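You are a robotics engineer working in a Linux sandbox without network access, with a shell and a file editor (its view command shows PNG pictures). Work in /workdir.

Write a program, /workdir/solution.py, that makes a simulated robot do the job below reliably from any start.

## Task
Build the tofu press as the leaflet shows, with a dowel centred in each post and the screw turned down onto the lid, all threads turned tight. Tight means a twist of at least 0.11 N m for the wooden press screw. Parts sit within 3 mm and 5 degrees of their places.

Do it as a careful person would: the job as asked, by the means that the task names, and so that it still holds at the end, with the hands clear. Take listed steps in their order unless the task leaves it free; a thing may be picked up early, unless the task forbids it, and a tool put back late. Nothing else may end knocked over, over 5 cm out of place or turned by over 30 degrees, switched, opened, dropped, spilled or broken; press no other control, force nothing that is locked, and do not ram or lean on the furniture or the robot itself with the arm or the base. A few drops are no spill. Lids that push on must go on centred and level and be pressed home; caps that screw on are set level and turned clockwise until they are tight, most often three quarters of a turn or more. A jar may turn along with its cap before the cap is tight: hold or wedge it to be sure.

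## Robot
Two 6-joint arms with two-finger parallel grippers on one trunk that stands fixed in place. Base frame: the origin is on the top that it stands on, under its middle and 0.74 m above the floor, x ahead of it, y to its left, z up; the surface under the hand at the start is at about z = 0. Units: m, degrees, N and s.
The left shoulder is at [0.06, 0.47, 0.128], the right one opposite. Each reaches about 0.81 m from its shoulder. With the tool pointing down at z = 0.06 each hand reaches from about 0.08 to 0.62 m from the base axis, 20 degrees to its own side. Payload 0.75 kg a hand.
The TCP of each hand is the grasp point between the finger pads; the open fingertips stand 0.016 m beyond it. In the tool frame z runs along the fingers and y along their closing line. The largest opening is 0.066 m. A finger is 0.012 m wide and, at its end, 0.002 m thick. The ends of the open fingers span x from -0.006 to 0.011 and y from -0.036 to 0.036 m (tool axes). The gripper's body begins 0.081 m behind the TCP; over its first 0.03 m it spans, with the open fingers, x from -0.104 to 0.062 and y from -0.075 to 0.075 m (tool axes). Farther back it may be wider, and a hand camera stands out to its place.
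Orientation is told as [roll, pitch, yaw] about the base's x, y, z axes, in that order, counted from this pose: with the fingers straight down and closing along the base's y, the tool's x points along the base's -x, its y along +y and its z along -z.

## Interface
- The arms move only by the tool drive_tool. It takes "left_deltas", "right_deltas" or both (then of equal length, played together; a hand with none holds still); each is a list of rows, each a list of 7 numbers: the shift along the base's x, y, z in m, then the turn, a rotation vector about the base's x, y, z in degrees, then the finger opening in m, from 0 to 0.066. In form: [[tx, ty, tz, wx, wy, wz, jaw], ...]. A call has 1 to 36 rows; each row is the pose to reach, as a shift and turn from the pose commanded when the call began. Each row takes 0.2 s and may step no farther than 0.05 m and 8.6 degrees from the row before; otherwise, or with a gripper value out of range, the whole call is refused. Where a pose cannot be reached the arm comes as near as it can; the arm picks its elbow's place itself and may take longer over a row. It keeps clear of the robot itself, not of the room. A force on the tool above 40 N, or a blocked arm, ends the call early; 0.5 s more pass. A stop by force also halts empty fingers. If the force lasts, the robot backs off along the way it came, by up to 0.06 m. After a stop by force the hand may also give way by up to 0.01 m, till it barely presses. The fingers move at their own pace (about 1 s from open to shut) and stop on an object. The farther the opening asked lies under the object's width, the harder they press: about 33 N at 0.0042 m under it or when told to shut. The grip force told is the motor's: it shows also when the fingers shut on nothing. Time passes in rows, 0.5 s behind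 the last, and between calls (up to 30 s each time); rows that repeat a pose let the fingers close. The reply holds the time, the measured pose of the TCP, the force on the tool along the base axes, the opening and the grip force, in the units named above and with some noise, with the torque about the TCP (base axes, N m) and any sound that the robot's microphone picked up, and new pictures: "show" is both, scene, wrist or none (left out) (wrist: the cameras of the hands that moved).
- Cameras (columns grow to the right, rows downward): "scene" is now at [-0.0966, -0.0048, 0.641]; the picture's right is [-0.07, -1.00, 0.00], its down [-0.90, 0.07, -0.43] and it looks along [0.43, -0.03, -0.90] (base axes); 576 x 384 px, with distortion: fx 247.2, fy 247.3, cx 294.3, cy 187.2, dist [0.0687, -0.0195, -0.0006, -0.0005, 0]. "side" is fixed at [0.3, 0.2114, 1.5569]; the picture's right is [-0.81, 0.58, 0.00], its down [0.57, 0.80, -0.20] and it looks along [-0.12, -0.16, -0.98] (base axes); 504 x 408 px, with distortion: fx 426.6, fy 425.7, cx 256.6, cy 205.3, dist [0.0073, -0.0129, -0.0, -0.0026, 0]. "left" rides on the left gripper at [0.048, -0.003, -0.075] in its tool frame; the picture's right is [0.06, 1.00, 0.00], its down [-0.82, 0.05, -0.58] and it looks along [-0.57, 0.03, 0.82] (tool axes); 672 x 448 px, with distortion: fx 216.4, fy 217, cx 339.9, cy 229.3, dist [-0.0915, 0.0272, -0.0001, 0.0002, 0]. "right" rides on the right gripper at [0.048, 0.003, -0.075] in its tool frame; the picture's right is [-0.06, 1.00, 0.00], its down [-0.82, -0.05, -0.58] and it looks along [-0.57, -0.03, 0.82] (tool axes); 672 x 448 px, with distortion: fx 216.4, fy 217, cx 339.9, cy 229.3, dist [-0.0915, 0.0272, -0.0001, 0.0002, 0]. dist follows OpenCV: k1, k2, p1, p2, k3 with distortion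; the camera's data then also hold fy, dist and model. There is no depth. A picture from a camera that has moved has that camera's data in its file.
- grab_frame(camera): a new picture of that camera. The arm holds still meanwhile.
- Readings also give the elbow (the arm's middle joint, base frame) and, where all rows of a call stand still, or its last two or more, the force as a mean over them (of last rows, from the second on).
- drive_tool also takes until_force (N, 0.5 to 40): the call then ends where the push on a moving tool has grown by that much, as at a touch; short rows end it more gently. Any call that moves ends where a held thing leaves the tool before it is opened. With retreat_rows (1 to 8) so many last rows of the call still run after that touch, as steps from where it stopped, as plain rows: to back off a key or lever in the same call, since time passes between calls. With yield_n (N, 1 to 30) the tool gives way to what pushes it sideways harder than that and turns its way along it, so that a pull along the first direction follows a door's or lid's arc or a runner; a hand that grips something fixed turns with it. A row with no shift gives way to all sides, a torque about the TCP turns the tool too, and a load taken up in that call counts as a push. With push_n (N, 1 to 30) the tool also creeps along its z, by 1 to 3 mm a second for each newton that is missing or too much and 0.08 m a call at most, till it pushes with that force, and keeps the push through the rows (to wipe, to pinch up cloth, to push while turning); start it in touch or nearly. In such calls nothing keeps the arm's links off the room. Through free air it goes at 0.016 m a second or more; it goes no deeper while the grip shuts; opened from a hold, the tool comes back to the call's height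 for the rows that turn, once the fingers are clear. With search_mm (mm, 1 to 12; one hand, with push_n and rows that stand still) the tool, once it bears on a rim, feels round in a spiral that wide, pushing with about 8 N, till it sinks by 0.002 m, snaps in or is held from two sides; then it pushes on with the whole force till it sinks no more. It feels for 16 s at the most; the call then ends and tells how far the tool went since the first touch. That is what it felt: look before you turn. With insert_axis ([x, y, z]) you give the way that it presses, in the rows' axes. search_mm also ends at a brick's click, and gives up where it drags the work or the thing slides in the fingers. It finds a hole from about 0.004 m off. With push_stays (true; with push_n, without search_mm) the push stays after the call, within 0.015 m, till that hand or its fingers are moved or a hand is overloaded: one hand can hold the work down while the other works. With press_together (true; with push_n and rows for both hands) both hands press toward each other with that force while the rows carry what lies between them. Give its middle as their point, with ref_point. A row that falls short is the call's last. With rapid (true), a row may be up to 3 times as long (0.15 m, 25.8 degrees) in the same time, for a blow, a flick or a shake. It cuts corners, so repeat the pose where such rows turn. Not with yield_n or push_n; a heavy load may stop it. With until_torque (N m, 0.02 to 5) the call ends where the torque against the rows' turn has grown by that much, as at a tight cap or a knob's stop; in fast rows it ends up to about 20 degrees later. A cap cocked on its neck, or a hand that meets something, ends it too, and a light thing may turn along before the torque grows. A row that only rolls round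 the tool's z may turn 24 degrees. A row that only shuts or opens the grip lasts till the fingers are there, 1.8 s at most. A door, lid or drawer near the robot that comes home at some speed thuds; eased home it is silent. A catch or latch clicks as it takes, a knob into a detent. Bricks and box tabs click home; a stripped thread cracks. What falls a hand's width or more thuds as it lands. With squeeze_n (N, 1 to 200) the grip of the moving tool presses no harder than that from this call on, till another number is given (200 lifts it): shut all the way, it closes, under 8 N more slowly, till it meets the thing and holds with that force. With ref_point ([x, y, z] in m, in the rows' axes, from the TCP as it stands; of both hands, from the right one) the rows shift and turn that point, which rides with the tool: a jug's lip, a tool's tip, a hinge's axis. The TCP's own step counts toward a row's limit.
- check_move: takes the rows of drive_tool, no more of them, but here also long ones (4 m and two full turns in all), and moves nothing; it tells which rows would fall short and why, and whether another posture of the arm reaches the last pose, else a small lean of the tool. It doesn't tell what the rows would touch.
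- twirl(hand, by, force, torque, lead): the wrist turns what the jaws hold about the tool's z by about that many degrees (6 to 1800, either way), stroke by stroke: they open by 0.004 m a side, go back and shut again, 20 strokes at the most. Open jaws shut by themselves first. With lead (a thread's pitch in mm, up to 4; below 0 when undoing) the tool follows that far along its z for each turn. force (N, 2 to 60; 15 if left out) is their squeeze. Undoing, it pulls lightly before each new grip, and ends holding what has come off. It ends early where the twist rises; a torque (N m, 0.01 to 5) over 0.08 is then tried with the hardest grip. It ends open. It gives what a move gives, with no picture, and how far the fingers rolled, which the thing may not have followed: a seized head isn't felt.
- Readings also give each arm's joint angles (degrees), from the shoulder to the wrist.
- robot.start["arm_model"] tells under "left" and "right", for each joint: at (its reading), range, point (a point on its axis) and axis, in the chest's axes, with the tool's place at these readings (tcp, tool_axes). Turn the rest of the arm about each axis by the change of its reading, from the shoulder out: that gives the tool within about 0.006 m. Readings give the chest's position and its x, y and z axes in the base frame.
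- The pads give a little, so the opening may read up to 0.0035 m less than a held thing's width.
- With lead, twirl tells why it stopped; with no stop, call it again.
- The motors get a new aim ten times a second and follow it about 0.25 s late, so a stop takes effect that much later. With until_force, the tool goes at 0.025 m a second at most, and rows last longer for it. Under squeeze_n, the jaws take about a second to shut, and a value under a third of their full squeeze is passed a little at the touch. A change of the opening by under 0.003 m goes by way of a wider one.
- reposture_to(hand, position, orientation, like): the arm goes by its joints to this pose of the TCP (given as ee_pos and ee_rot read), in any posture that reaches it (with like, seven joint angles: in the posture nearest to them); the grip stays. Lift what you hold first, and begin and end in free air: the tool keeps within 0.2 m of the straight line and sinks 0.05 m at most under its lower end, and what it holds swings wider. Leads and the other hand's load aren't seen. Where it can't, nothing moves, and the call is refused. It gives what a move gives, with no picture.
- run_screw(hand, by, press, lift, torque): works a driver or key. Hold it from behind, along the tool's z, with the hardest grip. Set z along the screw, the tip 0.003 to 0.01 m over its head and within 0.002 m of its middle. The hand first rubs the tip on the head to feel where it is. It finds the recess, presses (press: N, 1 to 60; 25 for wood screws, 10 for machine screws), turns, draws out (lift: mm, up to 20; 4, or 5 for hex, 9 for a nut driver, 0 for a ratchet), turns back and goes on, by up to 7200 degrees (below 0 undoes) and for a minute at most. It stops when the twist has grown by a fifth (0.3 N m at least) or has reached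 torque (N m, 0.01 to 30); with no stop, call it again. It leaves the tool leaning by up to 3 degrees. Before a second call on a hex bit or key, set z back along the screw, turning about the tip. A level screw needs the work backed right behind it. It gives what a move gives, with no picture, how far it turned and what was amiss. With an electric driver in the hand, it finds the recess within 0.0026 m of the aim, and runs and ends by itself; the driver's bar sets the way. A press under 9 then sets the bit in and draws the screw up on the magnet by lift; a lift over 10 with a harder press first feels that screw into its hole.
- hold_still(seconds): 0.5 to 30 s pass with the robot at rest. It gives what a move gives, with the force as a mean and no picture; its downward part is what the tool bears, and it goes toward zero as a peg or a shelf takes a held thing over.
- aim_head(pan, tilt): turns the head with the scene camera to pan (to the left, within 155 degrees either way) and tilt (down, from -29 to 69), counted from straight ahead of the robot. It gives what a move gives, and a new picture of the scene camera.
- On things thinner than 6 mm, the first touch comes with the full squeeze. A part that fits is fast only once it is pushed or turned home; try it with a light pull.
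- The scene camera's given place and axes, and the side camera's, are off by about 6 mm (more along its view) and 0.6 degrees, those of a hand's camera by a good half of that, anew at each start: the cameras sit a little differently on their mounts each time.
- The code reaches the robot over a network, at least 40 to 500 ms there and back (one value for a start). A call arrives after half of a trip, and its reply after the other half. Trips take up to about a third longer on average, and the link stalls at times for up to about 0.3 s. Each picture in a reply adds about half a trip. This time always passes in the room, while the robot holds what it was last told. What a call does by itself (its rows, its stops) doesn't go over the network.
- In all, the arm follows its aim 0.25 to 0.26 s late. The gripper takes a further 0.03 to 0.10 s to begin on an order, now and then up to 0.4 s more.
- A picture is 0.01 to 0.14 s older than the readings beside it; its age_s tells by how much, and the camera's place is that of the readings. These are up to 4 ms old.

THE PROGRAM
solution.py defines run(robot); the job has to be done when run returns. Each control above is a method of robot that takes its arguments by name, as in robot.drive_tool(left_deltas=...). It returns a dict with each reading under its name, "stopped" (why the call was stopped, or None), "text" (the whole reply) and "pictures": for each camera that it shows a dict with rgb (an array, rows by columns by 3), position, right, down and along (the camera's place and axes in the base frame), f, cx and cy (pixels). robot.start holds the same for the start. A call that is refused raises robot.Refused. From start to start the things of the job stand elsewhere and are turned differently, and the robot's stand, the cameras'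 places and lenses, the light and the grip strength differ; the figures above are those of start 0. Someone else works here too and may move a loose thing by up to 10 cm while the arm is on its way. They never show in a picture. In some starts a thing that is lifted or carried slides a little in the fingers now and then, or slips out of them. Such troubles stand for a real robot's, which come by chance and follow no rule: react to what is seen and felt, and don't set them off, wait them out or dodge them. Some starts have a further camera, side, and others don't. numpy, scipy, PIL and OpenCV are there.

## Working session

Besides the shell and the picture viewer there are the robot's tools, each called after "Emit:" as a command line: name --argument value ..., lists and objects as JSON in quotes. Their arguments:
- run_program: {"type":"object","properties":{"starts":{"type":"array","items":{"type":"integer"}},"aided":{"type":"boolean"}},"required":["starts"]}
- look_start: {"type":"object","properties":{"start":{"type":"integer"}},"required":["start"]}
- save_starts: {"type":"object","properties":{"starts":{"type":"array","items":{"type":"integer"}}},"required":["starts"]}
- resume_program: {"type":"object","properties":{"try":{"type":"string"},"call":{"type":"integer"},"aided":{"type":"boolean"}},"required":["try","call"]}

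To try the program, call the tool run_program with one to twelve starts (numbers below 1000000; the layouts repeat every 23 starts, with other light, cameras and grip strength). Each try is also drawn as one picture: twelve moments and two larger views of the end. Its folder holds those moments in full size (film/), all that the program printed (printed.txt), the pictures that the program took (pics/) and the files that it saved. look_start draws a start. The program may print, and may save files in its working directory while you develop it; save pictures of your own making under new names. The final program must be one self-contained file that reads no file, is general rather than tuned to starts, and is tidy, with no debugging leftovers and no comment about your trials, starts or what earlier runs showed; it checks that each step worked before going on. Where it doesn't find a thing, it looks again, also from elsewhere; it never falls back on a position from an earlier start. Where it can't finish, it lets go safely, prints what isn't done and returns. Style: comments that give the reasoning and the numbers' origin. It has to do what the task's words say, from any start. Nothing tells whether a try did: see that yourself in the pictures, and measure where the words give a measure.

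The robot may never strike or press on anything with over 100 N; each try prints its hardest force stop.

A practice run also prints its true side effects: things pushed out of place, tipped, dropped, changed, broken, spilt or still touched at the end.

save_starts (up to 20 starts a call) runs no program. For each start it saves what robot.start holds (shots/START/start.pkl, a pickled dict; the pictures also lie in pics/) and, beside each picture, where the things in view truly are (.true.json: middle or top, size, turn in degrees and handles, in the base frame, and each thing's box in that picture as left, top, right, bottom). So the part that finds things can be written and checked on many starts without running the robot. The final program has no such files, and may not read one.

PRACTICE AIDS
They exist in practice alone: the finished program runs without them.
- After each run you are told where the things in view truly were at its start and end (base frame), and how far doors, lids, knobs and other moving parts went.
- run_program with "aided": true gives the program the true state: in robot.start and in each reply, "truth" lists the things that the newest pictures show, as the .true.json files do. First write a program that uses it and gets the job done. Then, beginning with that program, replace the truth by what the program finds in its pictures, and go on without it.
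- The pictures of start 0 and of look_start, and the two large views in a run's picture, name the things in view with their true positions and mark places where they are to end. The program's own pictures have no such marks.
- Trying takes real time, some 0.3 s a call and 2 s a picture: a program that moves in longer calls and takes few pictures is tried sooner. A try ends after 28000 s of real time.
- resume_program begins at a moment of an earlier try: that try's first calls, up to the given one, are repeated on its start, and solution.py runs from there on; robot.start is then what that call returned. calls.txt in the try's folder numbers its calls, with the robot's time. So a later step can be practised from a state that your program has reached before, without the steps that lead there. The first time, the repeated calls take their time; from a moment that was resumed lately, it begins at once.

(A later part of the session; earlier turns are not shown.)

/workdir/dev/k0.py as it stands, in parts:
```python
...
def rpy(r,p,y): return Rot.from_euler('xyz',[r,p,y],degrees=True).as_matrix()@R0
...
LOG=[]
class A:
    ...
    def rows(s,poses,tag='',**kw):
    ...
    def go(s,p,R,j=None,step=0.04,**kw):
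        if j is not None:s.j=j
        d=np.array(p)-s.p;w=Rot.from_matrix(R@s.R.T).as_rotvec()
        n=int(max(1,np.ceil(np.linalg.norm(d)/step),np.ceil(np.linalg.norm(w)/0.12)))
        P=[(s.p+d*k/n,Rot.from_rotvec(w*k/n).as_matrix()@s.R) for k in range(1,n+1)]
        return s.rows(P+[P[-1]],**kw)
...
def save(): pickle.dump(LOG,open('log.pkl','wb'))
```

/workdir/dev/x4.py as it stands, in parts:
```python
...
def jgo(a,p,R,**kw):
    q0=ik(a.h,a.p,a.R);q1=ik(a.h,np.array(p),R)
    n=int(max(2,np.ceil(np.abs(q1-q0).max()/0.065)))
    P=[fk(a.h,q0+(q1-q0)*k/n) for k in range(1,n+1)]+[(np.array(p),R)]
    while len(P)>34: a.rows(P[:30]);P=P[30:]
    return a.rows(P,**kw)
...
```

View /workdir/tmp/a.png

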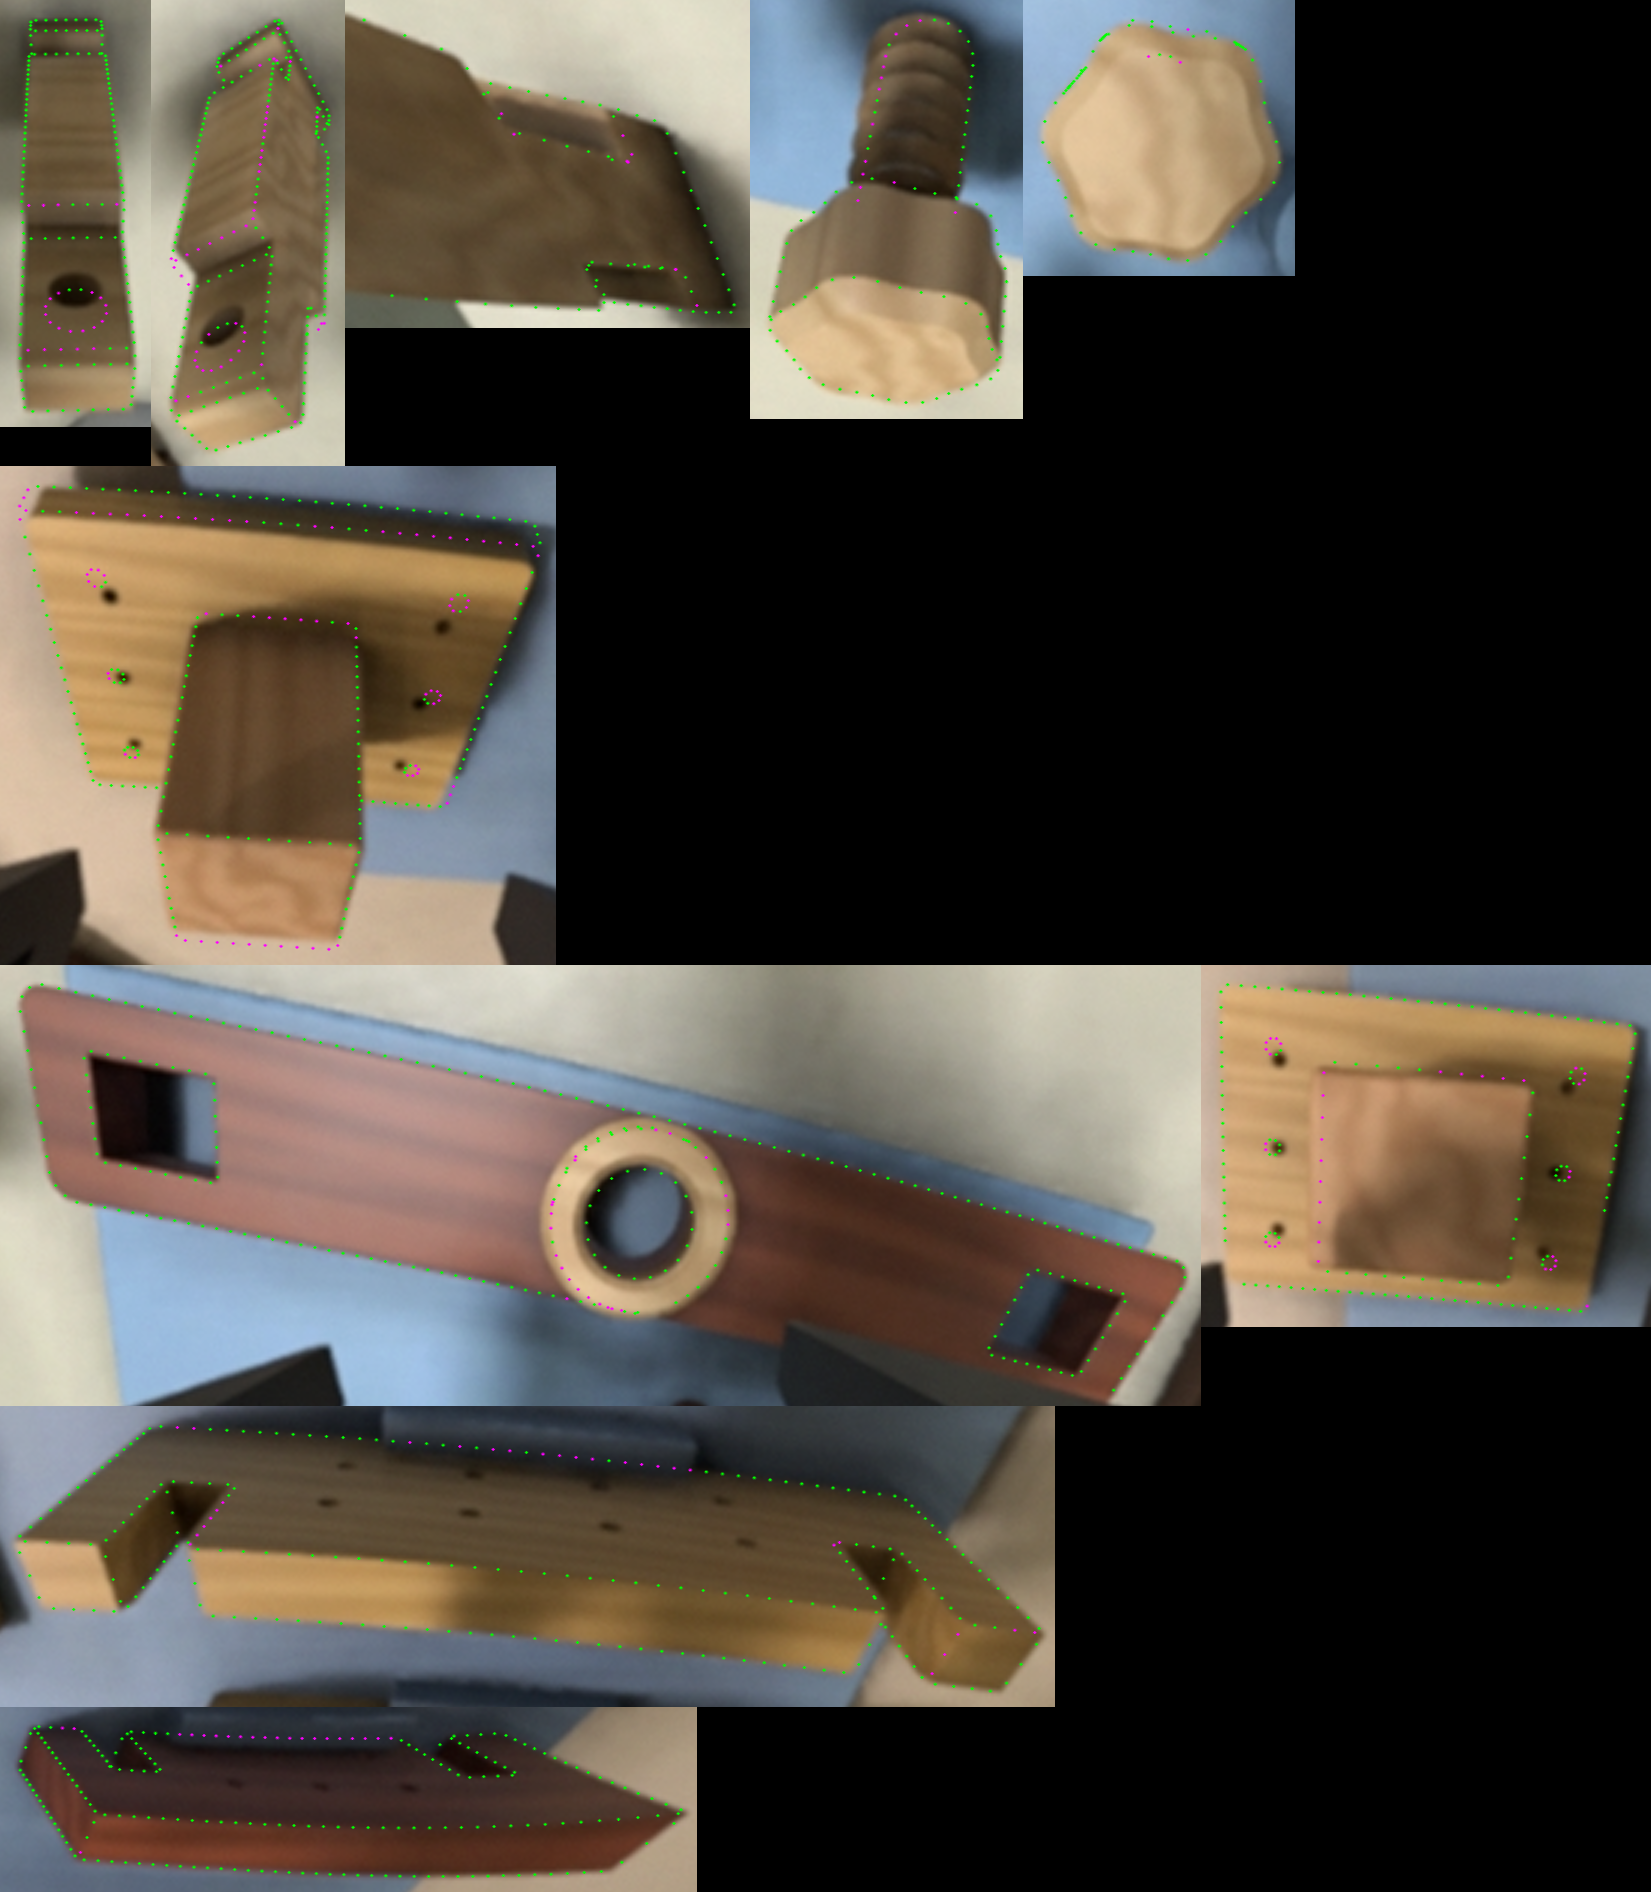

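```bash
cd /workdir; sed -n '/^def jgo/,/return a.rows/p' dev/x4.py >> dev/k0.py; cat > dev/x5.py <<'E'
def run(robot):
    L=A(robot,'left');R=A(robot,'right')
    L.R=rpy(0,0,0);R.R=rpy(0,0,0)
    def pic(a,tag):
        o=robot.grab_frame(camera=a.h); o.pop('truth',None); LOG.append(dict(h=a.h,tag=tag,o=o))
    def fine(a,p,Rm,j):
        a.go(p,Rm,j); a.go(a.p+(np.array(p)-a.o[a.h+'_ee_pos']),Rm)
    def show(a,b,name,p,yaw,op,zc,d=0.17,yaws=(0,45,90),zt=0.24):
        Rm=rpy(0,0,yaw); p=np.array(p); up=np.array([p[0],p[1],0.3])
        jgo(a,up,Rm); a.go(up,Rm,op); fine(a,p,Rm,op); pic(a,name+' pre'); a.j=0; a.rows([(a.p,a.R)]*6); print(name,a.o[a.h+'_gripper_width'],a.o[a.h+'_finger_force']); pic(a,name+' shut')
        p1=a.p.copy(); a.go(up,Rm); pic(a,name+' up')
        s=1 if a is L else -1; c=np.array([0.3,0.07*s,zt])
        for k,y in enumerate(yaws):
            jgo(a,c,rpy(0,0,-s*(y-25)))
            if k==0:
                Rb=rpy(0,-65,s*62); v=Rb@np.array([-np.sin(0.24),0,np.cos(0.24)])
                jgo(b,c+[0,0,zc]-v*d-Rb@np.array([0.048,0,-0.075]),Rb)
            pic(b,name+' side')
        jgo(b,[0.38,-s*0.35,0.3],rpy(0,0,0))
        jgo(a,up,Rm); a.go(p1+[0,0,0.004],Rm); a.j=op; a.rows([(a.p,a.R)]*5); a.go(up,Rm,op)
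        jgo(a,[0.38,s*0.35,0.3],rpy(0,0,0))
    jgo(L,[0.38,0.35,0.3],rpy(0,0,0)); jgo(R,[0.38,-0.35,0.3],rpy(0,0,0))
    for j in (0.066,0.044,0.026,0.012,0.0):
        R.j=j; R.rows([(R.p,R.R)]*5); pic(R,'fingers')
    show(R,L,'post',[0.126,-0.216,0.158],21,0.06,-0.07,0.19,zt=0.27)
    show(R,L,'screw',[0.439,-0.29,0.083],0,0.066,-0.035,0.14,(0,30))
    show(R,L,'dowel',[0.357,-0.282,0.028],-2,0.04,0,0.15,(0,))
    show(R,L,'beam',[0.271,-0.309,0.036],88,0.066,0,0.21,(0,30))
    show(L,R,'long',[0.363,0.395,0.062],-114,0.04,-0.02,0.16,(0,30))
    show(L,R,'short',[0.307,0.43,0.058],-114,0.04,-0.02,0.16,(0,30))
    show(L,R,'lid',[0.289,0.226,0.075],-26,0.066,-0.03,0.17,(0,45,90))
    Rm=rpy(0,0,7); jgo(R,[0.257,-0.041,0.2],Rm); R.go([0.257,-0.041,0.1],Rm,0.0); fine(R,[0.257,-0.041,0.042],Rm,0); pic(R,'notch')
    for k in range(5): o=R.go(R.p+[0,0.02,0],Rm); print(o['right_ee_pos'],o['right_contact_force'])
    R.go(R.p+[0,0,0.15],Rm)
    for l in LOG: l['o'].pop('truth',None)
    save()
E
cat dev/k0.py dev/x5.py > solution.py
```

```text
(no output)
```

Emit:
run_program --starts '[0]' --aided true

```text
start 0: the program ran to its end; ended at 435 s after 172 calls; force stops 1, the hardest at 48 N; side effects: none; picture: runs/008_start0/film.png
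truly, at the start (base frame, m): tofu press base middle [0.371, -0.027, 0.02], turned 7.0 degrees; long mould side middle [0.417, 0.371, 0.04], turned -114.0 degrees; short mould side middle [0.307, 0.43, 0.038], turned -114.0 degrees; press post middle [0.26, -0.521, 0.082], turned 94.0 degrees; beam dowel middle [0.36, -0.212, 0.024], turned -92.0 degrees; long mould side middle [0.363, 0.395, 0.04], turned -114.0 degrees; short mould side middle [0.252, 0.454, 0.038], turned -114.0 degrees; press post middle [0.126, -0.216, 0.082], turned 21.0 degrees; beam dowel middle [0.357, -0.282, 0.024], turned -92.0 degrees; mould lid middle [0.289, 0.226, 0.048], turned -116.0 degrees; press beam middle [0.271, -0.309, 0.033], turned -92.0 degrees; wooden press screw middle [0.439, -0.29, 0.049], turned 90.0 degrees; blue draining board middle [0.371, -0.314, 0.018], turned -92.0 degrees; blue draining board middle [0.308, 0.358, 0.011], turned -114.0 degrees; tofu press leaflet middle [0.631, 0.112, 0.133], turned -90.0 degrees
truly, at the end (base frame, m): tofu press base middle [0.378, 0.023, 0.02], turned -10.0 degrees; long mould side middle [0.415, 0.373, 0.04], turned -113.0 degrees; short mould side middle [0.304, 0.432, 0.038], turned -113.0 degrees; press post middle [0.26, -0.521, 0.082], turned 94.0 degrees; beam dowel middle [0.359, -0.214, 0.024], turned -92.0 degrees; long mould side middle [0.36, 0.398, 0.04], turned -113.0 degrees; short mould side middle [0.249, 0.455, 0.038], turned -113.0 degrees; press post middle [0.125, -0.219, 0.082], turned 25.0 degrees; beam dowel middle [0.358, -0.286, 0.024], turned -92.0 degrees; mould lid middle [0.287, 0.232, 0.048], turned -115.0 degrees; press beam middle [0.271, -0.314, 0.033], turned -80.0 degrees; wooden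 press screw middle [0.386, -0.355, 0.028], turned 127.0 degrees; blue draining board middle [0.306, 0.36, 0.011], turned -113.0 degrees; tofu press leaflet middle [0.631, 0.112, 0.133], turned -90.0 degrees; blue draining board middle [0.37, -0.316, 0.018], turned -92.0 degrees
post 0.0192 33.1
screw 0.0001 24.8
dowel 0.0089 33.3
beam 0.0434 33.2
oint angles: [37.0, -16.2, 0.0, 102.8, 0.4, 94.8, -51.4]
right_elbow: [0.0399, -0.4857, 0.4302]
right joints allow a turn about the tool's z of: [220.0, -120.0]
chest position: [-0.0002, -0.0001, 0.1281]
chest axes: [[1.0, 0.0, 0.0], [0.0, 1.0, 0.0], [0.0, 0.0, 1.0]]
head pan, tilt: [-4.2, 64.7]
stopped in row 8 (right hand): the held thing left the tool; the commanded pose is now the measured one
]
right joints allow a turn about the tool's z of: [220.0, -120.0]
chest position: [-0.0002, -0.0001, 0.1281]
chest axes: [[1.0, 0.0, 0.0], [0.0, 1.0, 0.0], [0.0, 0.0, 1.0]]
head pan, tilt: [-4.2, 64.7]
stops so far: 1, the hardest at 48 N
stopped in row 8 (right hand): the force on the tool passed its limit at 48 N (the readings are from after the stop); the commanded pose is now the measured one
long 0.0091 33.4
short 0.009 32.5
lid 0.0394 32.7
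[0.2587, -0.0287, 0.0394] [-6.6, -18.3, 4.1]
[0.2618, -0.0087, 0.0411] [-6.7, -18.5, 4.6]
[0.264, 0.0117, 0.0415] [-5.3, -18.6, 5.0]
[0.2662, 0.0301, 0.0424] [-7.0, -24.0, 7.4]
[0.2689, 0.0508, 0.0425] [-5.2, -23.2, 6.5]
t_elbow: [0.1579, -0.2042, 0.2389]
right hand out of reach, approached as far as the arm can: row 3 (row 3: the arm is stretched; short by 0.01 m and 0.0 degrees)
right joints allow a turn about the tool's z of: [110.0, -230.0]
chest position: [-0.0002, -0.0001, 0.1281]
chest axes: [[1.0, 0.0, 0.0], [0.0, 1.0, 0.0], [0.0, 0.0, 1.0]]
head pan, tilt: [-4.2, 64.7]
stops so far: 1, the hardest at 48 N
```

```bash
cd /workdir && ls dev tmp runs && wc -l dev/*.py && cat dev/p1_geom.py
```

```text
dev:
k0.py
p1_geom.py
p3_fit.py
shapes_par.py
x0.py
x1.py
x2.py
x3.py
x4.py
x5.py

runs:
003_start0
004_start0
005_start0
005_start11
005_start6
006_start0
007_start10
007_start16
007_start19
008_start0

tmp:
a.png
b.png
cal0.pkl
cal1.pkl
cal2.pkl
cal3.pkl
cam.py
dv.py
mont.py
t1.py
t2.py
t3.py
t4.py
t5.py
t6.py
t7.py
t8.py
   53 dev/k0.py
  135 dev/p1_geom.py
  201 dev/p3_fit.py
   69 dev/shapes_par.py
   29 dev/x0.py
   53 dev/x1.py
   14 dev/x2.py
   16 dev/x3.py
   36 dev/x4.py
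   36 dev/x5.py
  642 total
import itertools
import math

import cv2
import numpy as np
from scipy import ndimage
from scipy.spatial.transform import Rotation

cv2.setNumThreads(1)
DEG = math.pi / 180
X, Y, Z = np.eye(3)


# ---------------------------------------------------------------- poses
# A pose is a 4 x 4 matrix; a twist is [shift, rotation vector] in m and rad.

def turn(vector):
    return cv2.Rodrigues(np.asarray(vector, float))[0]


def turn_of(matrix):
    return Rotation.from_matrix(matrix).as_rotvec()


def pose(place=(0, 0, 0), rot=(0, 0, 0)):
    """A pose from a place and either a rotation vector or a rotation matrix."""
    out = np.eye(4)
    out[:3, :3] = turn(rot) if np.ndim(rot) == 1 else rot
    out[:3, 3] = place
    return out


def inv(T):
    return pose(-T[:3, :3].T @ T[:3, 3], T[:3, :3].T)


def apply(T, points):
    return np.asarray(points, float) @ T[:3, :3].T + T[:3, 3]


def shifted(T, shift):
    return pose(T[:3, 3] + shift, T[:3, :3])


def nudged(T, twist):
    """T shifted, and turned about its own origin, along the outer frame's axes."""
    return pose(T[:3, 3] + twist[:3], turn(twist[3:]) @ T[:3, :3])


def gap(A, B):
    """The twist that nudges B onto A."""
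    return np.r_[A[:3, 3] - B[:3, 3], turn_of(A[:3, :3] @ B[:3, :3].T)]


def skew(v):
    return np.array([[0, -v[2], v[1]], [v[2], 0, -v[0]], [-v[1], v[0], 0]])


def norm(v):
    return float(np.linalg.norm(v))


def unit(v):
    return np.asarray(v, float) / (norm(v) + 1e-12)


def yaw_of(T):
    return math.atan2(T[1, 0], T[0, 0])


def spread(mm, degrees):
    """Six standard deviations from millimetres and degrees (one value or three each)."""
    return np.r_[np.broadcast_to(mm, 3) * 1e-3, np.broadcast_to(degrees, 3) * DEG]


# ---------------------------------------------------------------- shapes

def rectangle(half_u, half_v, u=0.0, v=0.0):
    return [(u - half_u, v - half_v), (u + half_u, v - half_v), (u + half_u, v + half_v), (u - half_u, v + half_v)]


def circle(radius, u=0.0, v=0.0, corners=20):
    return [(u + radius * math.cos(a), v + radius * math.sin(a)) for a in np.arange(corners) * 2 * math.pi / corners]


def mirrored(half):
    """A closed outline from its right half, given from bottom to top."""
    return list(half) + [(-u, v) for u, v in half[::-1]]


class Shape:
    """A part as the cameras see it (points on its edges) and as a solid (boxes). Given in mm, kept in m."""

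    SPACING = 3.5
    PLANES = {"z": np.eye(3), "y": np.array([X, Z, -Y]), "x": np.array([Y, Z, X])}

    def __init__(self):
        self.lines, self.solids = [], []

    def outline(self, corners, axis, level, side, hole=False):
        """The rim of a face that looks along +axis or -axis (side); the corners run anticlockwise."""
        frame = self.PLANES[axis]
        for a, b in zip(corners, corners[1:] + corners[:1]):
            out = unit([b[1] - a[1], a[0] - b[0], 0]) * (-1 if hole else 1)
            face = np.array([0, 0, side]) @ frame
            self.lines.append((np.r_[a, level] @ frame, np.r_[b, level] @ frame, face,
                               face if hole else out @ frame, False))

    def walls(self, corners, axis, low, high, hole=False, smooth=False):
        """The upright edges of a prism. On a round one only those that make its silhouette count."""
        frame = self.PLANES[axis]
        for a, b, c in zip(corners[-1:] + corners[:-1], corners, corners[1:] + corners[:1]):
            n1, n2 = (unit([q[1] - p[1], p[0] - q[0], 0]) @ frame * (-1 if hole else 1) for p, q in ((a, b), (b, c)))
            self.lines.append((np.r_[b, low] @ frame, np.r_[b, high] @ frame, n1, n2, smooth or n1 @ n2 > 0.9))

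    def prism(self, corners, axis, low, high, smooth=False):
        self.outline(corners, axis, high, 1)
        self.outline(corners, axis, low, -1)
        self.walls(corners, axis, low, high, smooth=smooth)

    def box(self, x, y, z, colour):
        self.solids.append((x, y, z, colour))

    def finish(self, counts=None):
        rows = []
        self.counts = counts or [max(1, round(norm(b - a) / self.SPACING)) for a, b, *_ in self.lines]
        for (a, b, n1, n2, smooth), count in zip(self.lines, self.counts):
            rows += [np.r_[(a + (b - a) * (k + 0.5) / count) * 1e-3, unit(b - a), n1, n2, smooth] for k in range(count)]
        rows = np.array(rows)
        self.points, self.tangents, self.normal_a, self.normal_b = (rows[:, k:k + 3] for k in (0, 3, 6, 9))
        self.smooth = rows[:, 12] > 0
        spans = np.array([s[:3] for s in self.solids], float) * 1e-3
        self.centres, self.halves = spans.mean(2), np.abs(spans[..., 1] - spans[..., 0]) / 2
        self.colours = np.array([s[3] for s in self.solids])
        return self
```

```bash
cd /workdir && cat dev/p3_fit.py dev/shapes_par.py
```

```text
# ---------------------------------------------------------------- fitting shapes to pictures

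class Body:
    """Something with a pose that a fit may change: a part, a pair of fingers or a camera."""

    def __init__(self, T, shape=None):
        self.T, self.shape = T, shape


class View(Body):
    """A picture with its camera; the pose's axes are the picture's right, its down and its line of sight."""

    def __init__(self, picture):
        axes = np.array([picture["right"], picture["down"], picture["along"]], float).T
        super().__init__(pose(picture["position"], Rotation.from_matrix(axes).as_matrix()))
        self.rgb = np.ascontiguousarray(picture["rgb"][..., :3])
        self.focal = np.array([picture["f"], picture.get("fy", picture["f"])], float)
        self.centre = np.array([picture["cx"], picture["cy"]], float) + PIXEL_ORIGIN
        self.dist = np.asarray(picture.get("dist", np.zeros(5)), float)
        self.size = np.array(self.rgb.shape[1::-1])
        self.hidden = np.zeros(self.rgb.shape[:2], bool)

    def project(self, points, slopes=False):
        """Pixels of points in the room and whether they are in the picture; also d(pixel)/d(point) if asked."""
        local = (points - self.T[:3, 3]) @ self.T[:3, :3]
        depth = np.maximum(local[..., 2], 1e-3)
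        x, y = local[..., 0] / depth, local[..., 1] / depth
        k1, k2, p1, p2, k3 = self.dist
        # The lens polynomial folds back far outside the picture, so it is held constant there.
        r2 = np.minimum(x * x + y * y, 4.0 if k2 > 0 else 2.2)
        gain = 1 + r2 * (k1 + r2 * (k2 + r2 * k3))
        pixels = np.stack([x * gain + 2 * p1 * x * y + p2 * (r2 + 2 * x * x),
                           y * gain + 2 * p2 * x * y + p1 * (r2 + 2 * y * y)], -1) * self.focal + self.centre
        inside = (local[..., 2] > 0.015) & (pixels > 3).all(-1) & (pixels < self.size - 4).all(-1)
        if not slopes:
            return pixels, inside
        rise = 2 * (k1 + 2 * k2 * r2)
        a, b, c = gain + rise * x * x, rise * x * y, gain + rise * y * y
        slope = np.stack([np.stack([a, b, -a * x - b * y], -1), np.stack([b, c, -b * x - c * y], -1)], -2)
        return pixels, inside, slope * self.focal[:, None] / depth[..., None, None] @ self.T[:3, :3].T

    def rays(self, pixels):
        matrix = np.array([[self.focal[0], 0, self.centre[0]], [0, self.focal[1], self.centre[1]], [0, 0, 1]])
        flat = cv2.undistortPoints(np.asarray(pixels, float).reshape(-1, 1, 2), matrix, self.dist)[:, 0]
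        return np.c_[flat, np.ones(len(flat))] @ self.T[:3, :3].T

    def at(self, layer, pixels):
        """A per-pixel layer read at the nearest pixels."""
        u, v = (np.clip(pixels[..., k] + 0.5, 0, self.size[k] - 1).astype(int) for k in (0, 1))
        return layer[v, u]

    def sees(self, points, owner, bodies, margin=0.0012):
        """Which of the owner's points are in the picture with no other solid before them."""
        pixels, seen = self.project(points)
        seen &= ~self.at(self.hidden, pixels)
        for body in bodies:
            index = np.flatnonzero(seen)
            if len(index):
                seen[index] = ~blocked(self.T[:3, 3], points[index], body, -0.0004 if body is owner else margin)
        return seen


def blocked(eye, points, body, margin):
    """Which lines from the eye to the points pass through the body's boxes, grown by the margin."""
    start = (apply(inv(body.T), eye) - body.shape.centres).astype(np.float32)
    way = ((points - eye) @ body.T[:3, :3]).astype(np.float32)
    half = (body.shape.halves + margin).astype(np.float32)
    enter, leave = 0.0, 1.0
    for k in range(3):
        rate = 1 / (way[:, k, None] + 1e-9)
        t1, t2 = (-half[:, k] - start[:, k]) * rate, (half[:, k] - start[:, k]) * rate
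        enter, leave = np.maximum(enter, np.minimum(t1, t2)), np.minimum(leave, np.maximum(t1, t2))
    return (enter < leave).any(1)


class Edges:
    """A body's edge points that one view should show, with the steps in colour found across each of them."""

    def __init__(self, view, body, bodies, reach):
        self.view, self.body = view, body
        shape, R = body.shape, body.T[:3, :3]
        sight = apply(inv(body.T), view.T[:3, 3]) - shape.points
        sight /= np.linalg.norm(sight, axis=1, keepdims=True)
        a, b = (sight * shape.normal_a).sum(1), (sight * shape.normal_b).sum(1)
        rim = a * b < 0
        index = np.flatnonzero(np.where(shape.smooth, rim, np.maximum(a, b) > 0.03))
        index = index[view.sees(apply(body.T, shape.points[index]), body, bodies)]
        pixels, _, slope = view.project(apply(body.T, shape.points[index]), True)
        along = (slope @ (shape.tangents[index] @ R.T)[..., None])[..., 0]
        length = np.linalg.norm(along, axis=1)
        along /= length[:, None] + 1e-9
        self.index, self.pixels, self.rim = index, pixels, rim[index]
        self.normals = along[:, ::-1] * [1, -1]
        # Points closer than 3 px share their pixels and count for less.
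        self.share = np.minimum(length * shape.SPACING * 1e-3 / 3, 1)
        if len(index) == 0:
            self.offsets = self.strength = np.zeros((0, 1))
            return
        steps = np.arange(-reach - 2, reach + 3)
        grid = (pixels[:, None] + steps[:, None] * self.normals[:, None]).astype(np.float32)
        profile = sum(cv2.remap(view.rgb, grid + (k * along[:, None]).astype(np.float32), None, cv2.INTER_LINEAR,
                                borderMode=cv2.BORDER_REPLICATE).astype(np.float32) for k in (-1.5, -0.5, 0.5, 1.5)) / 4
        step = (profile[:, 2:] - profile[:, :-2]) / 2
        grey = step.mean(2)
        # Grain and shade change mostly the brightness, so a change of hue weighs more.
        size = np.sqrt(grey ** 2 + 2 * ((step - grey[..., None]) ** 2).sum(2))
        left, mid, right = size[:, :-2], size[:, 1:-1], size[:, 2:]
        peak = (mid > left) & (mid >= right) & ~view.at(view.hidden, grid[:, 2:-2])
        self.offsets = steps[2:-2] + np.clip((left - right) / (2 * (left - 2 * mid + right) - 1e-6), -0.5, 0.5)
        # A step of 5 % of the brightness per pixel is a sure edge; grain and noise stay under half of that.
        contrast = mid / (profile[:, 2:-2].mean(2) + 30) / 0.05
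        self.strength = peak * contrast ** 3 / (1 + contrast ** 3)

    def match(self, blur):
        """Each point's distance in pixels to the steps near it, its weight, and the distance's slope in the room."""
        points = apply(self.body.T, self.body.shape.points[self.index])
        pixels, _, slope = self.view.project(points, True)
        apart = self.offsets - ((pixels - self.pixels) * self.normals).sum(1)[:, None]
        odds = self.strength * np.exp(-0.5 * (apart / blur) ** 2)
        total = odds.sum(1)
        return ((odds * apart).sum(1) / (total + 1e-9), self.share * total / (total + 0.15),
                (self.normals[:, None] @ slope)[:, 0], points)

    def support(self, blur=0.9):
        """The share of the points that lie on an edge, and how many points there are."""
        count = self.share.sum()
        return (self.match(blur)[1].sum() * 1.15 / count if count else 0.0), count


class Tie:
    """A belief that a body has the pose T in another's frame (None: the room), with deviations along that frame."""

    def __init__(self, body, parent, T, deviations):
        self.body, self.parent, self.T = body, parent, T
        self.weight = np.diag(1 / deviations ** 2) if np.ndim(deviations) == 1 else np.linalg.inv(deviations)

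    def miss(self):
        frame = np.eye(4) if self.parent is None else self.parent.T
        own = np.kron(np.eye(2), frame[:3, :3].T)
        other = -own
        other[:3, 3:] = frame[:3, :3].T @ skew(self.body.T[:3, 3] - frame[:3, 3])
        return gap(inv(frame) @ self.body.T, self.T), own, other


class Fit:
    """Moves the tied bodies and cameras until the bodies' edges lie on the pictures' edges (Gauss-Newton).

    The search across each edge narrows from round to round; `others` only hide things.
    """

    def __init__(self, views, bodies, ties, others=(), reaches=(8, 4, 2)):
        self.ties, self.free = ties, list(dict.fromkeys(tie.body for tie in ties))
        self.slot = {body: slice(6 * k, 6 * k + 6) for k, body in enumerate(self.free)}
        solids = list(bodies) + list(others)
        for reach in reaches:
            self.edges = [Edges(view, body, solids, reach) for view in views for body in bodies]
            self.edges = [edges for edges in self.edges if len(edges.index)]
            for blur in reach * np.array([0.6, 0.45, 0.35, 0.35]):
                self.step(max(blur, 0.8))

    def step(self, blur):
        size = 6 * len(self.free)
        normal, pull = np.zeros((size, size)), np.zeros(size)

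        def add(terms, weigh, wanted):
            terms = [(self.slot[body], slope) for body, slope in terms if body in self.slot]
            for rows, slope in terms:
                weighted = weigh(slope).T
                pull[rows] += weighted @ wanted
                for columns, other in terms:
                    normal[rows, columns] += weighted @ other

        for edges in self.edges:
            apart, weight, slope, points = edges.match(blur)
            # Neighbouring points err alike, hence a deviation well above a single step's.
            weight = weight[:, None] / (0.6 + 0.5 * blur) ** 2
            add([(body, sign * np.c_[slope, np.cross(points - body.T[:3, 3], slope)])
                 for body, sign in ((edges.body, 1), (edges.view, -1))], lambda s: weight * s, apart)
        for tie in self.ties:
            miss, own, other = tie.miss()
            add([(tie.body, own), (tie.parent, other)], lambda s: tie.weight @ s, -miss)
        self.covariance = np.linalg.inv(normal)
        change = self.covariance @ pull
        for body in self.free:
            body.T = nudged(body.T, change[self.slot[body]])

    def support(self, body, view=None):
        pairs = [edges.support() for edges in self.edges if edges.body is body and view in (None, edges.view)]
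        count = sum(n for _, n in pairs)
        return sum(share * n for share, n in pairs) / max(count, 1e-9), count

    def doubt(self, body, parent=None):
        """The covariance of a body's pose in another's frame."""
        _, own, other = Tie(body, parent, np.eye(4), np.ones(6)).miss()
        slope = np.zeros((6, len(self.covariance)))
        for each, part in ((body, own), (parent, other)):
            if each in self.slot:
                slope[:, self.slot[each]] = part
        return slope @ self.covariance @ slope.T
PALE,YELLOW,RED,DARK=0,1,2,3
G0=dict(b_l=130,b_w=85,b_t=17.8,b_nw=11.5,b_nx=98.6,b_gl=80.75,b_gy=45.05,b_gw=5.7,b_gd=5,b_hx=20,b_hy=24,b_hr=2.2,b_r0=56,b_r1=80,b_rl=127,b_c=3.5,b_cx=3.5,
 l_l=80,l_t=5,l_h=30,l_nx=60,l_nw=6.5,l_nz=2,l_c=0.01,l_hx=20,l_hz0=-12,l_hz1=8,l_hr=2,l_cb=0.01,
 s_l=65,s_t=5,s_h=27.5,s_nx=45,s_nw=6.5,s_nz=0,s_hx=20,s_hz0=-12,s_hz1=8,
 d_l=53.5,d_w=38.5,d_t=10,d_b=18,d_hx=40,d_hy=25,d_hr=2.2,
 p_t=13,p_w=20,p_f=-72,p_n=10.5,p_s=-52,p_sh=38,p_tw=10,p_hz=66,p_hr=7.5,p_c=2,p_cz=3,
 m_l=140,m_w=22,m_top=7,m_c=4,m_x=113,m_hx=14.5,m_hy=11.5,m_ro=20,m_ri=12,
 w_r=6,w_l=37,w_c=1.5, k_r=22,k_ri=19.5,k_z=17,k_s=10,k_c=2)
def base_shape(g):
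    s=Shape(); top=20; low=top-g['b_t']
    L,W,nw,nx=g['b_l'],g['b_w'],g['b_nw'],g['b_nx']
    end=[(L,-W),(L,-nw-g['b_c']),(L-g['b_cx'],-nw),(nx,-nw),(nx,nw),(L-g['b_cx'],nw),(L,nw+g['b_c']),(L,W)]
    s.prism(end+[(-u,-v) for u,v in end],'z',low,top)
    for k in(-1,1):
        s.outline(rectangle(g['b_gl'],g['b_gw'],0,k*g['b_gy']),'z',top,1,hole=True)
        r=rectangle(g['b_rl'],(g['b_r1']-g['b_r0'])/2,0,k*(g['b_r1']+g['b_r0'])/2)
        s.outline(r,'z',-20,-1); s.walls(r,'z',-20,low)
        s.box((-g['b_rl'],g['b_rl']),(k*g['b_r0'],k*g['b_r1']),(-20,low),DARK)
        s.box((-L,L),(k*(nw+g['b_c']),k*W),(low,top),PALE)
    s.box((-nx,nx),(-nw-3,nw+3),(low,top),PALE)
    for i in range(-2,3):
        for j in range(-1,2): s.outline(circle(g['b_hr'],i*g['b_hx'],j*g['b_hy'],8),'z',top,1,hole=True)
    return s
def long_shape(g):
    s=Shape(); L,h,nx,nw,nz,t=g['l_l'],g['l_h'],g['l_nx'],g['l_nw'],g['l_nz'],g['l_t']
    s.prism(mirrored([(L,-h),(L,h),(nx+nw,h),(nx+nw,nz),(nx-nw,nz),(nx-nw,h)]),'y',-t,t)
    s.box((-L,L),(-t,t),(-h,nz),YELLOW); s.box((nw-nx,nx-nw),(-t,t),(nz-1,h),YELLOW)
    for k in(-1,1):
        s.box((k*(nx+nw),k*L),(-t,t),(nz-1,h),YELLOW)
    return s
def short_shape(g):
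    s=Shape(); L,h,nx,nw,nz,t=g['s_l'],g['s_h'],g['s_nx'],g['s_nw'],g['s_nz'],g['s_t']
    s.prism(mirrored([(nx-nw,-h),(nx-nw,nz),(nx+nw,nz),(nx+nw,-h),(L,-h),(L,h)]),'y',-t,t)
    s.box((-L,L),(-t,t),(nz,h),RED); s.box((nw-nx,nx-nw),(-t,t),(-h,nz+1),RED)
    for k in(-1,1): s.box((k*(nx+nw),k*L),(-t,t),(-h,nz+1),RED)
    return s
def lid_shape(g):
    s=Shape(); t=-37.5+g['d_t']; b=g['d_b']
    s.prism(rectangle(g['d_l'],g['d_w']),'z',-37.5,t); s.prism(rectangle(b,b),'z',t,37.5)
    s.box((-g['d_l'],g['d_l']),(-g['d_w'],g['d_w']),(-37.5,t),YELLOW); s.box((-b,b),(-b,b),(t,37.5),PALE)
    for i in(-1,1):
        for j in(-1,0,1): s.outline(circle(g['d_hr'],i*g['d_hx'],j*g['d_hy'],8),'z',t,1,hole=True)
    return s
def post_shape(g):
    s=Shape(); t,w,n,tw=g['p_t'],g['p_w'],g['p_n'],g['p_tw']
    s.prism(mirrored([(w,-82),(w,g['p_f']),(n,g['p_f']),(n,g['p_s']),(w,g['p_s']),(w,g['p_sh']),(tw,g['p_sh']),(tw,82-g['p_cz']),(tw-g['p_c'],82)]),'x',-t,t)
    for k in(-1,1): s.outline(circle(g['p_hr'],0,g['p_hz'],16),'y',k*tw,k,hole=True)
    s.box((-t,t),(-w,w),(-82,g['p_f']),PALE); s.box((-t,t),(-n,n),(g['p_f']-1,g['p_s']+1),PALE)
    s.box((-t,t),(-w,w),(g['p_s'],g['p_sh']),PALE); s.box((-t,t),(-tw,tw),(g['p_sh']-1,82-g['p_cz']),PALE)
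    return s
def beam_shape(g):
    s=Shape(); L,w,c,top=g['m_l'],g['m_w'],g['m_c'],g['m_top']
    s.prism(mirrored([(L-c,-w),(L,c-w),(L,w-c),(L-c,w)]),'z',-15,top)
    for k in(-1,1): s.outline(rectangle(g['m_hx'],g['m_hy'],k*g['m_x']),'z',top,1,hole=True)
    s.prism(circle(g['m_ro']),'z',top,15,smooth=True); s.outline(circle(g['m_ri']),'z',15,1,hole=True)
    s.box((c-L,L-c),(-w,w),(-15,top),RED); s.box((-14,14),(-14,14),(top,15),PALE)
    return s
def dowel_shape(g):
    s=Shape(); s.prism(circle(g['w_r'],corners=20),'y',-g['w_l'],g['w_l'],smooth=True)
    s.box((-4.2,4.2),(-36,36),(-4.2,4.2),DARK)
    return s
def screw_shape(g):
    s=Shape(); m,a=(g['k_r']+g['k_ri'])/2,(g['k_r']-g['k_ri'])/2
    knob=[((m+a*math.cos(6*t))*math.cos(t),(m+a*math.cos(6*t))*math.sin(t)) for t in np.arange(36)*10*DEG]
    s.prism(knob,'z',g['k_z'],39-g['k_c'],smooth=True)
    s.outline(circle(g['k_s']),'z',-39,-1); s.walls(circle(g['k_s']),'z',-39,g['k_z'],smooth=True)
    s.box((-14,14),(-14,14),(g['k_z'],39),PALE); s.box((-7,7),(-7,7),(-39,g['k_z']),PALE)
    return s
BUILD={'tofu press base':base_shape,'long mould side':long_shape,'short mould side':short_shape,'mould lid':lid_shape,'press post':post_shape,'press beam':beam_shape,'beam dowel':dowel_shape,'wooden press screw':screw_shape}
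```

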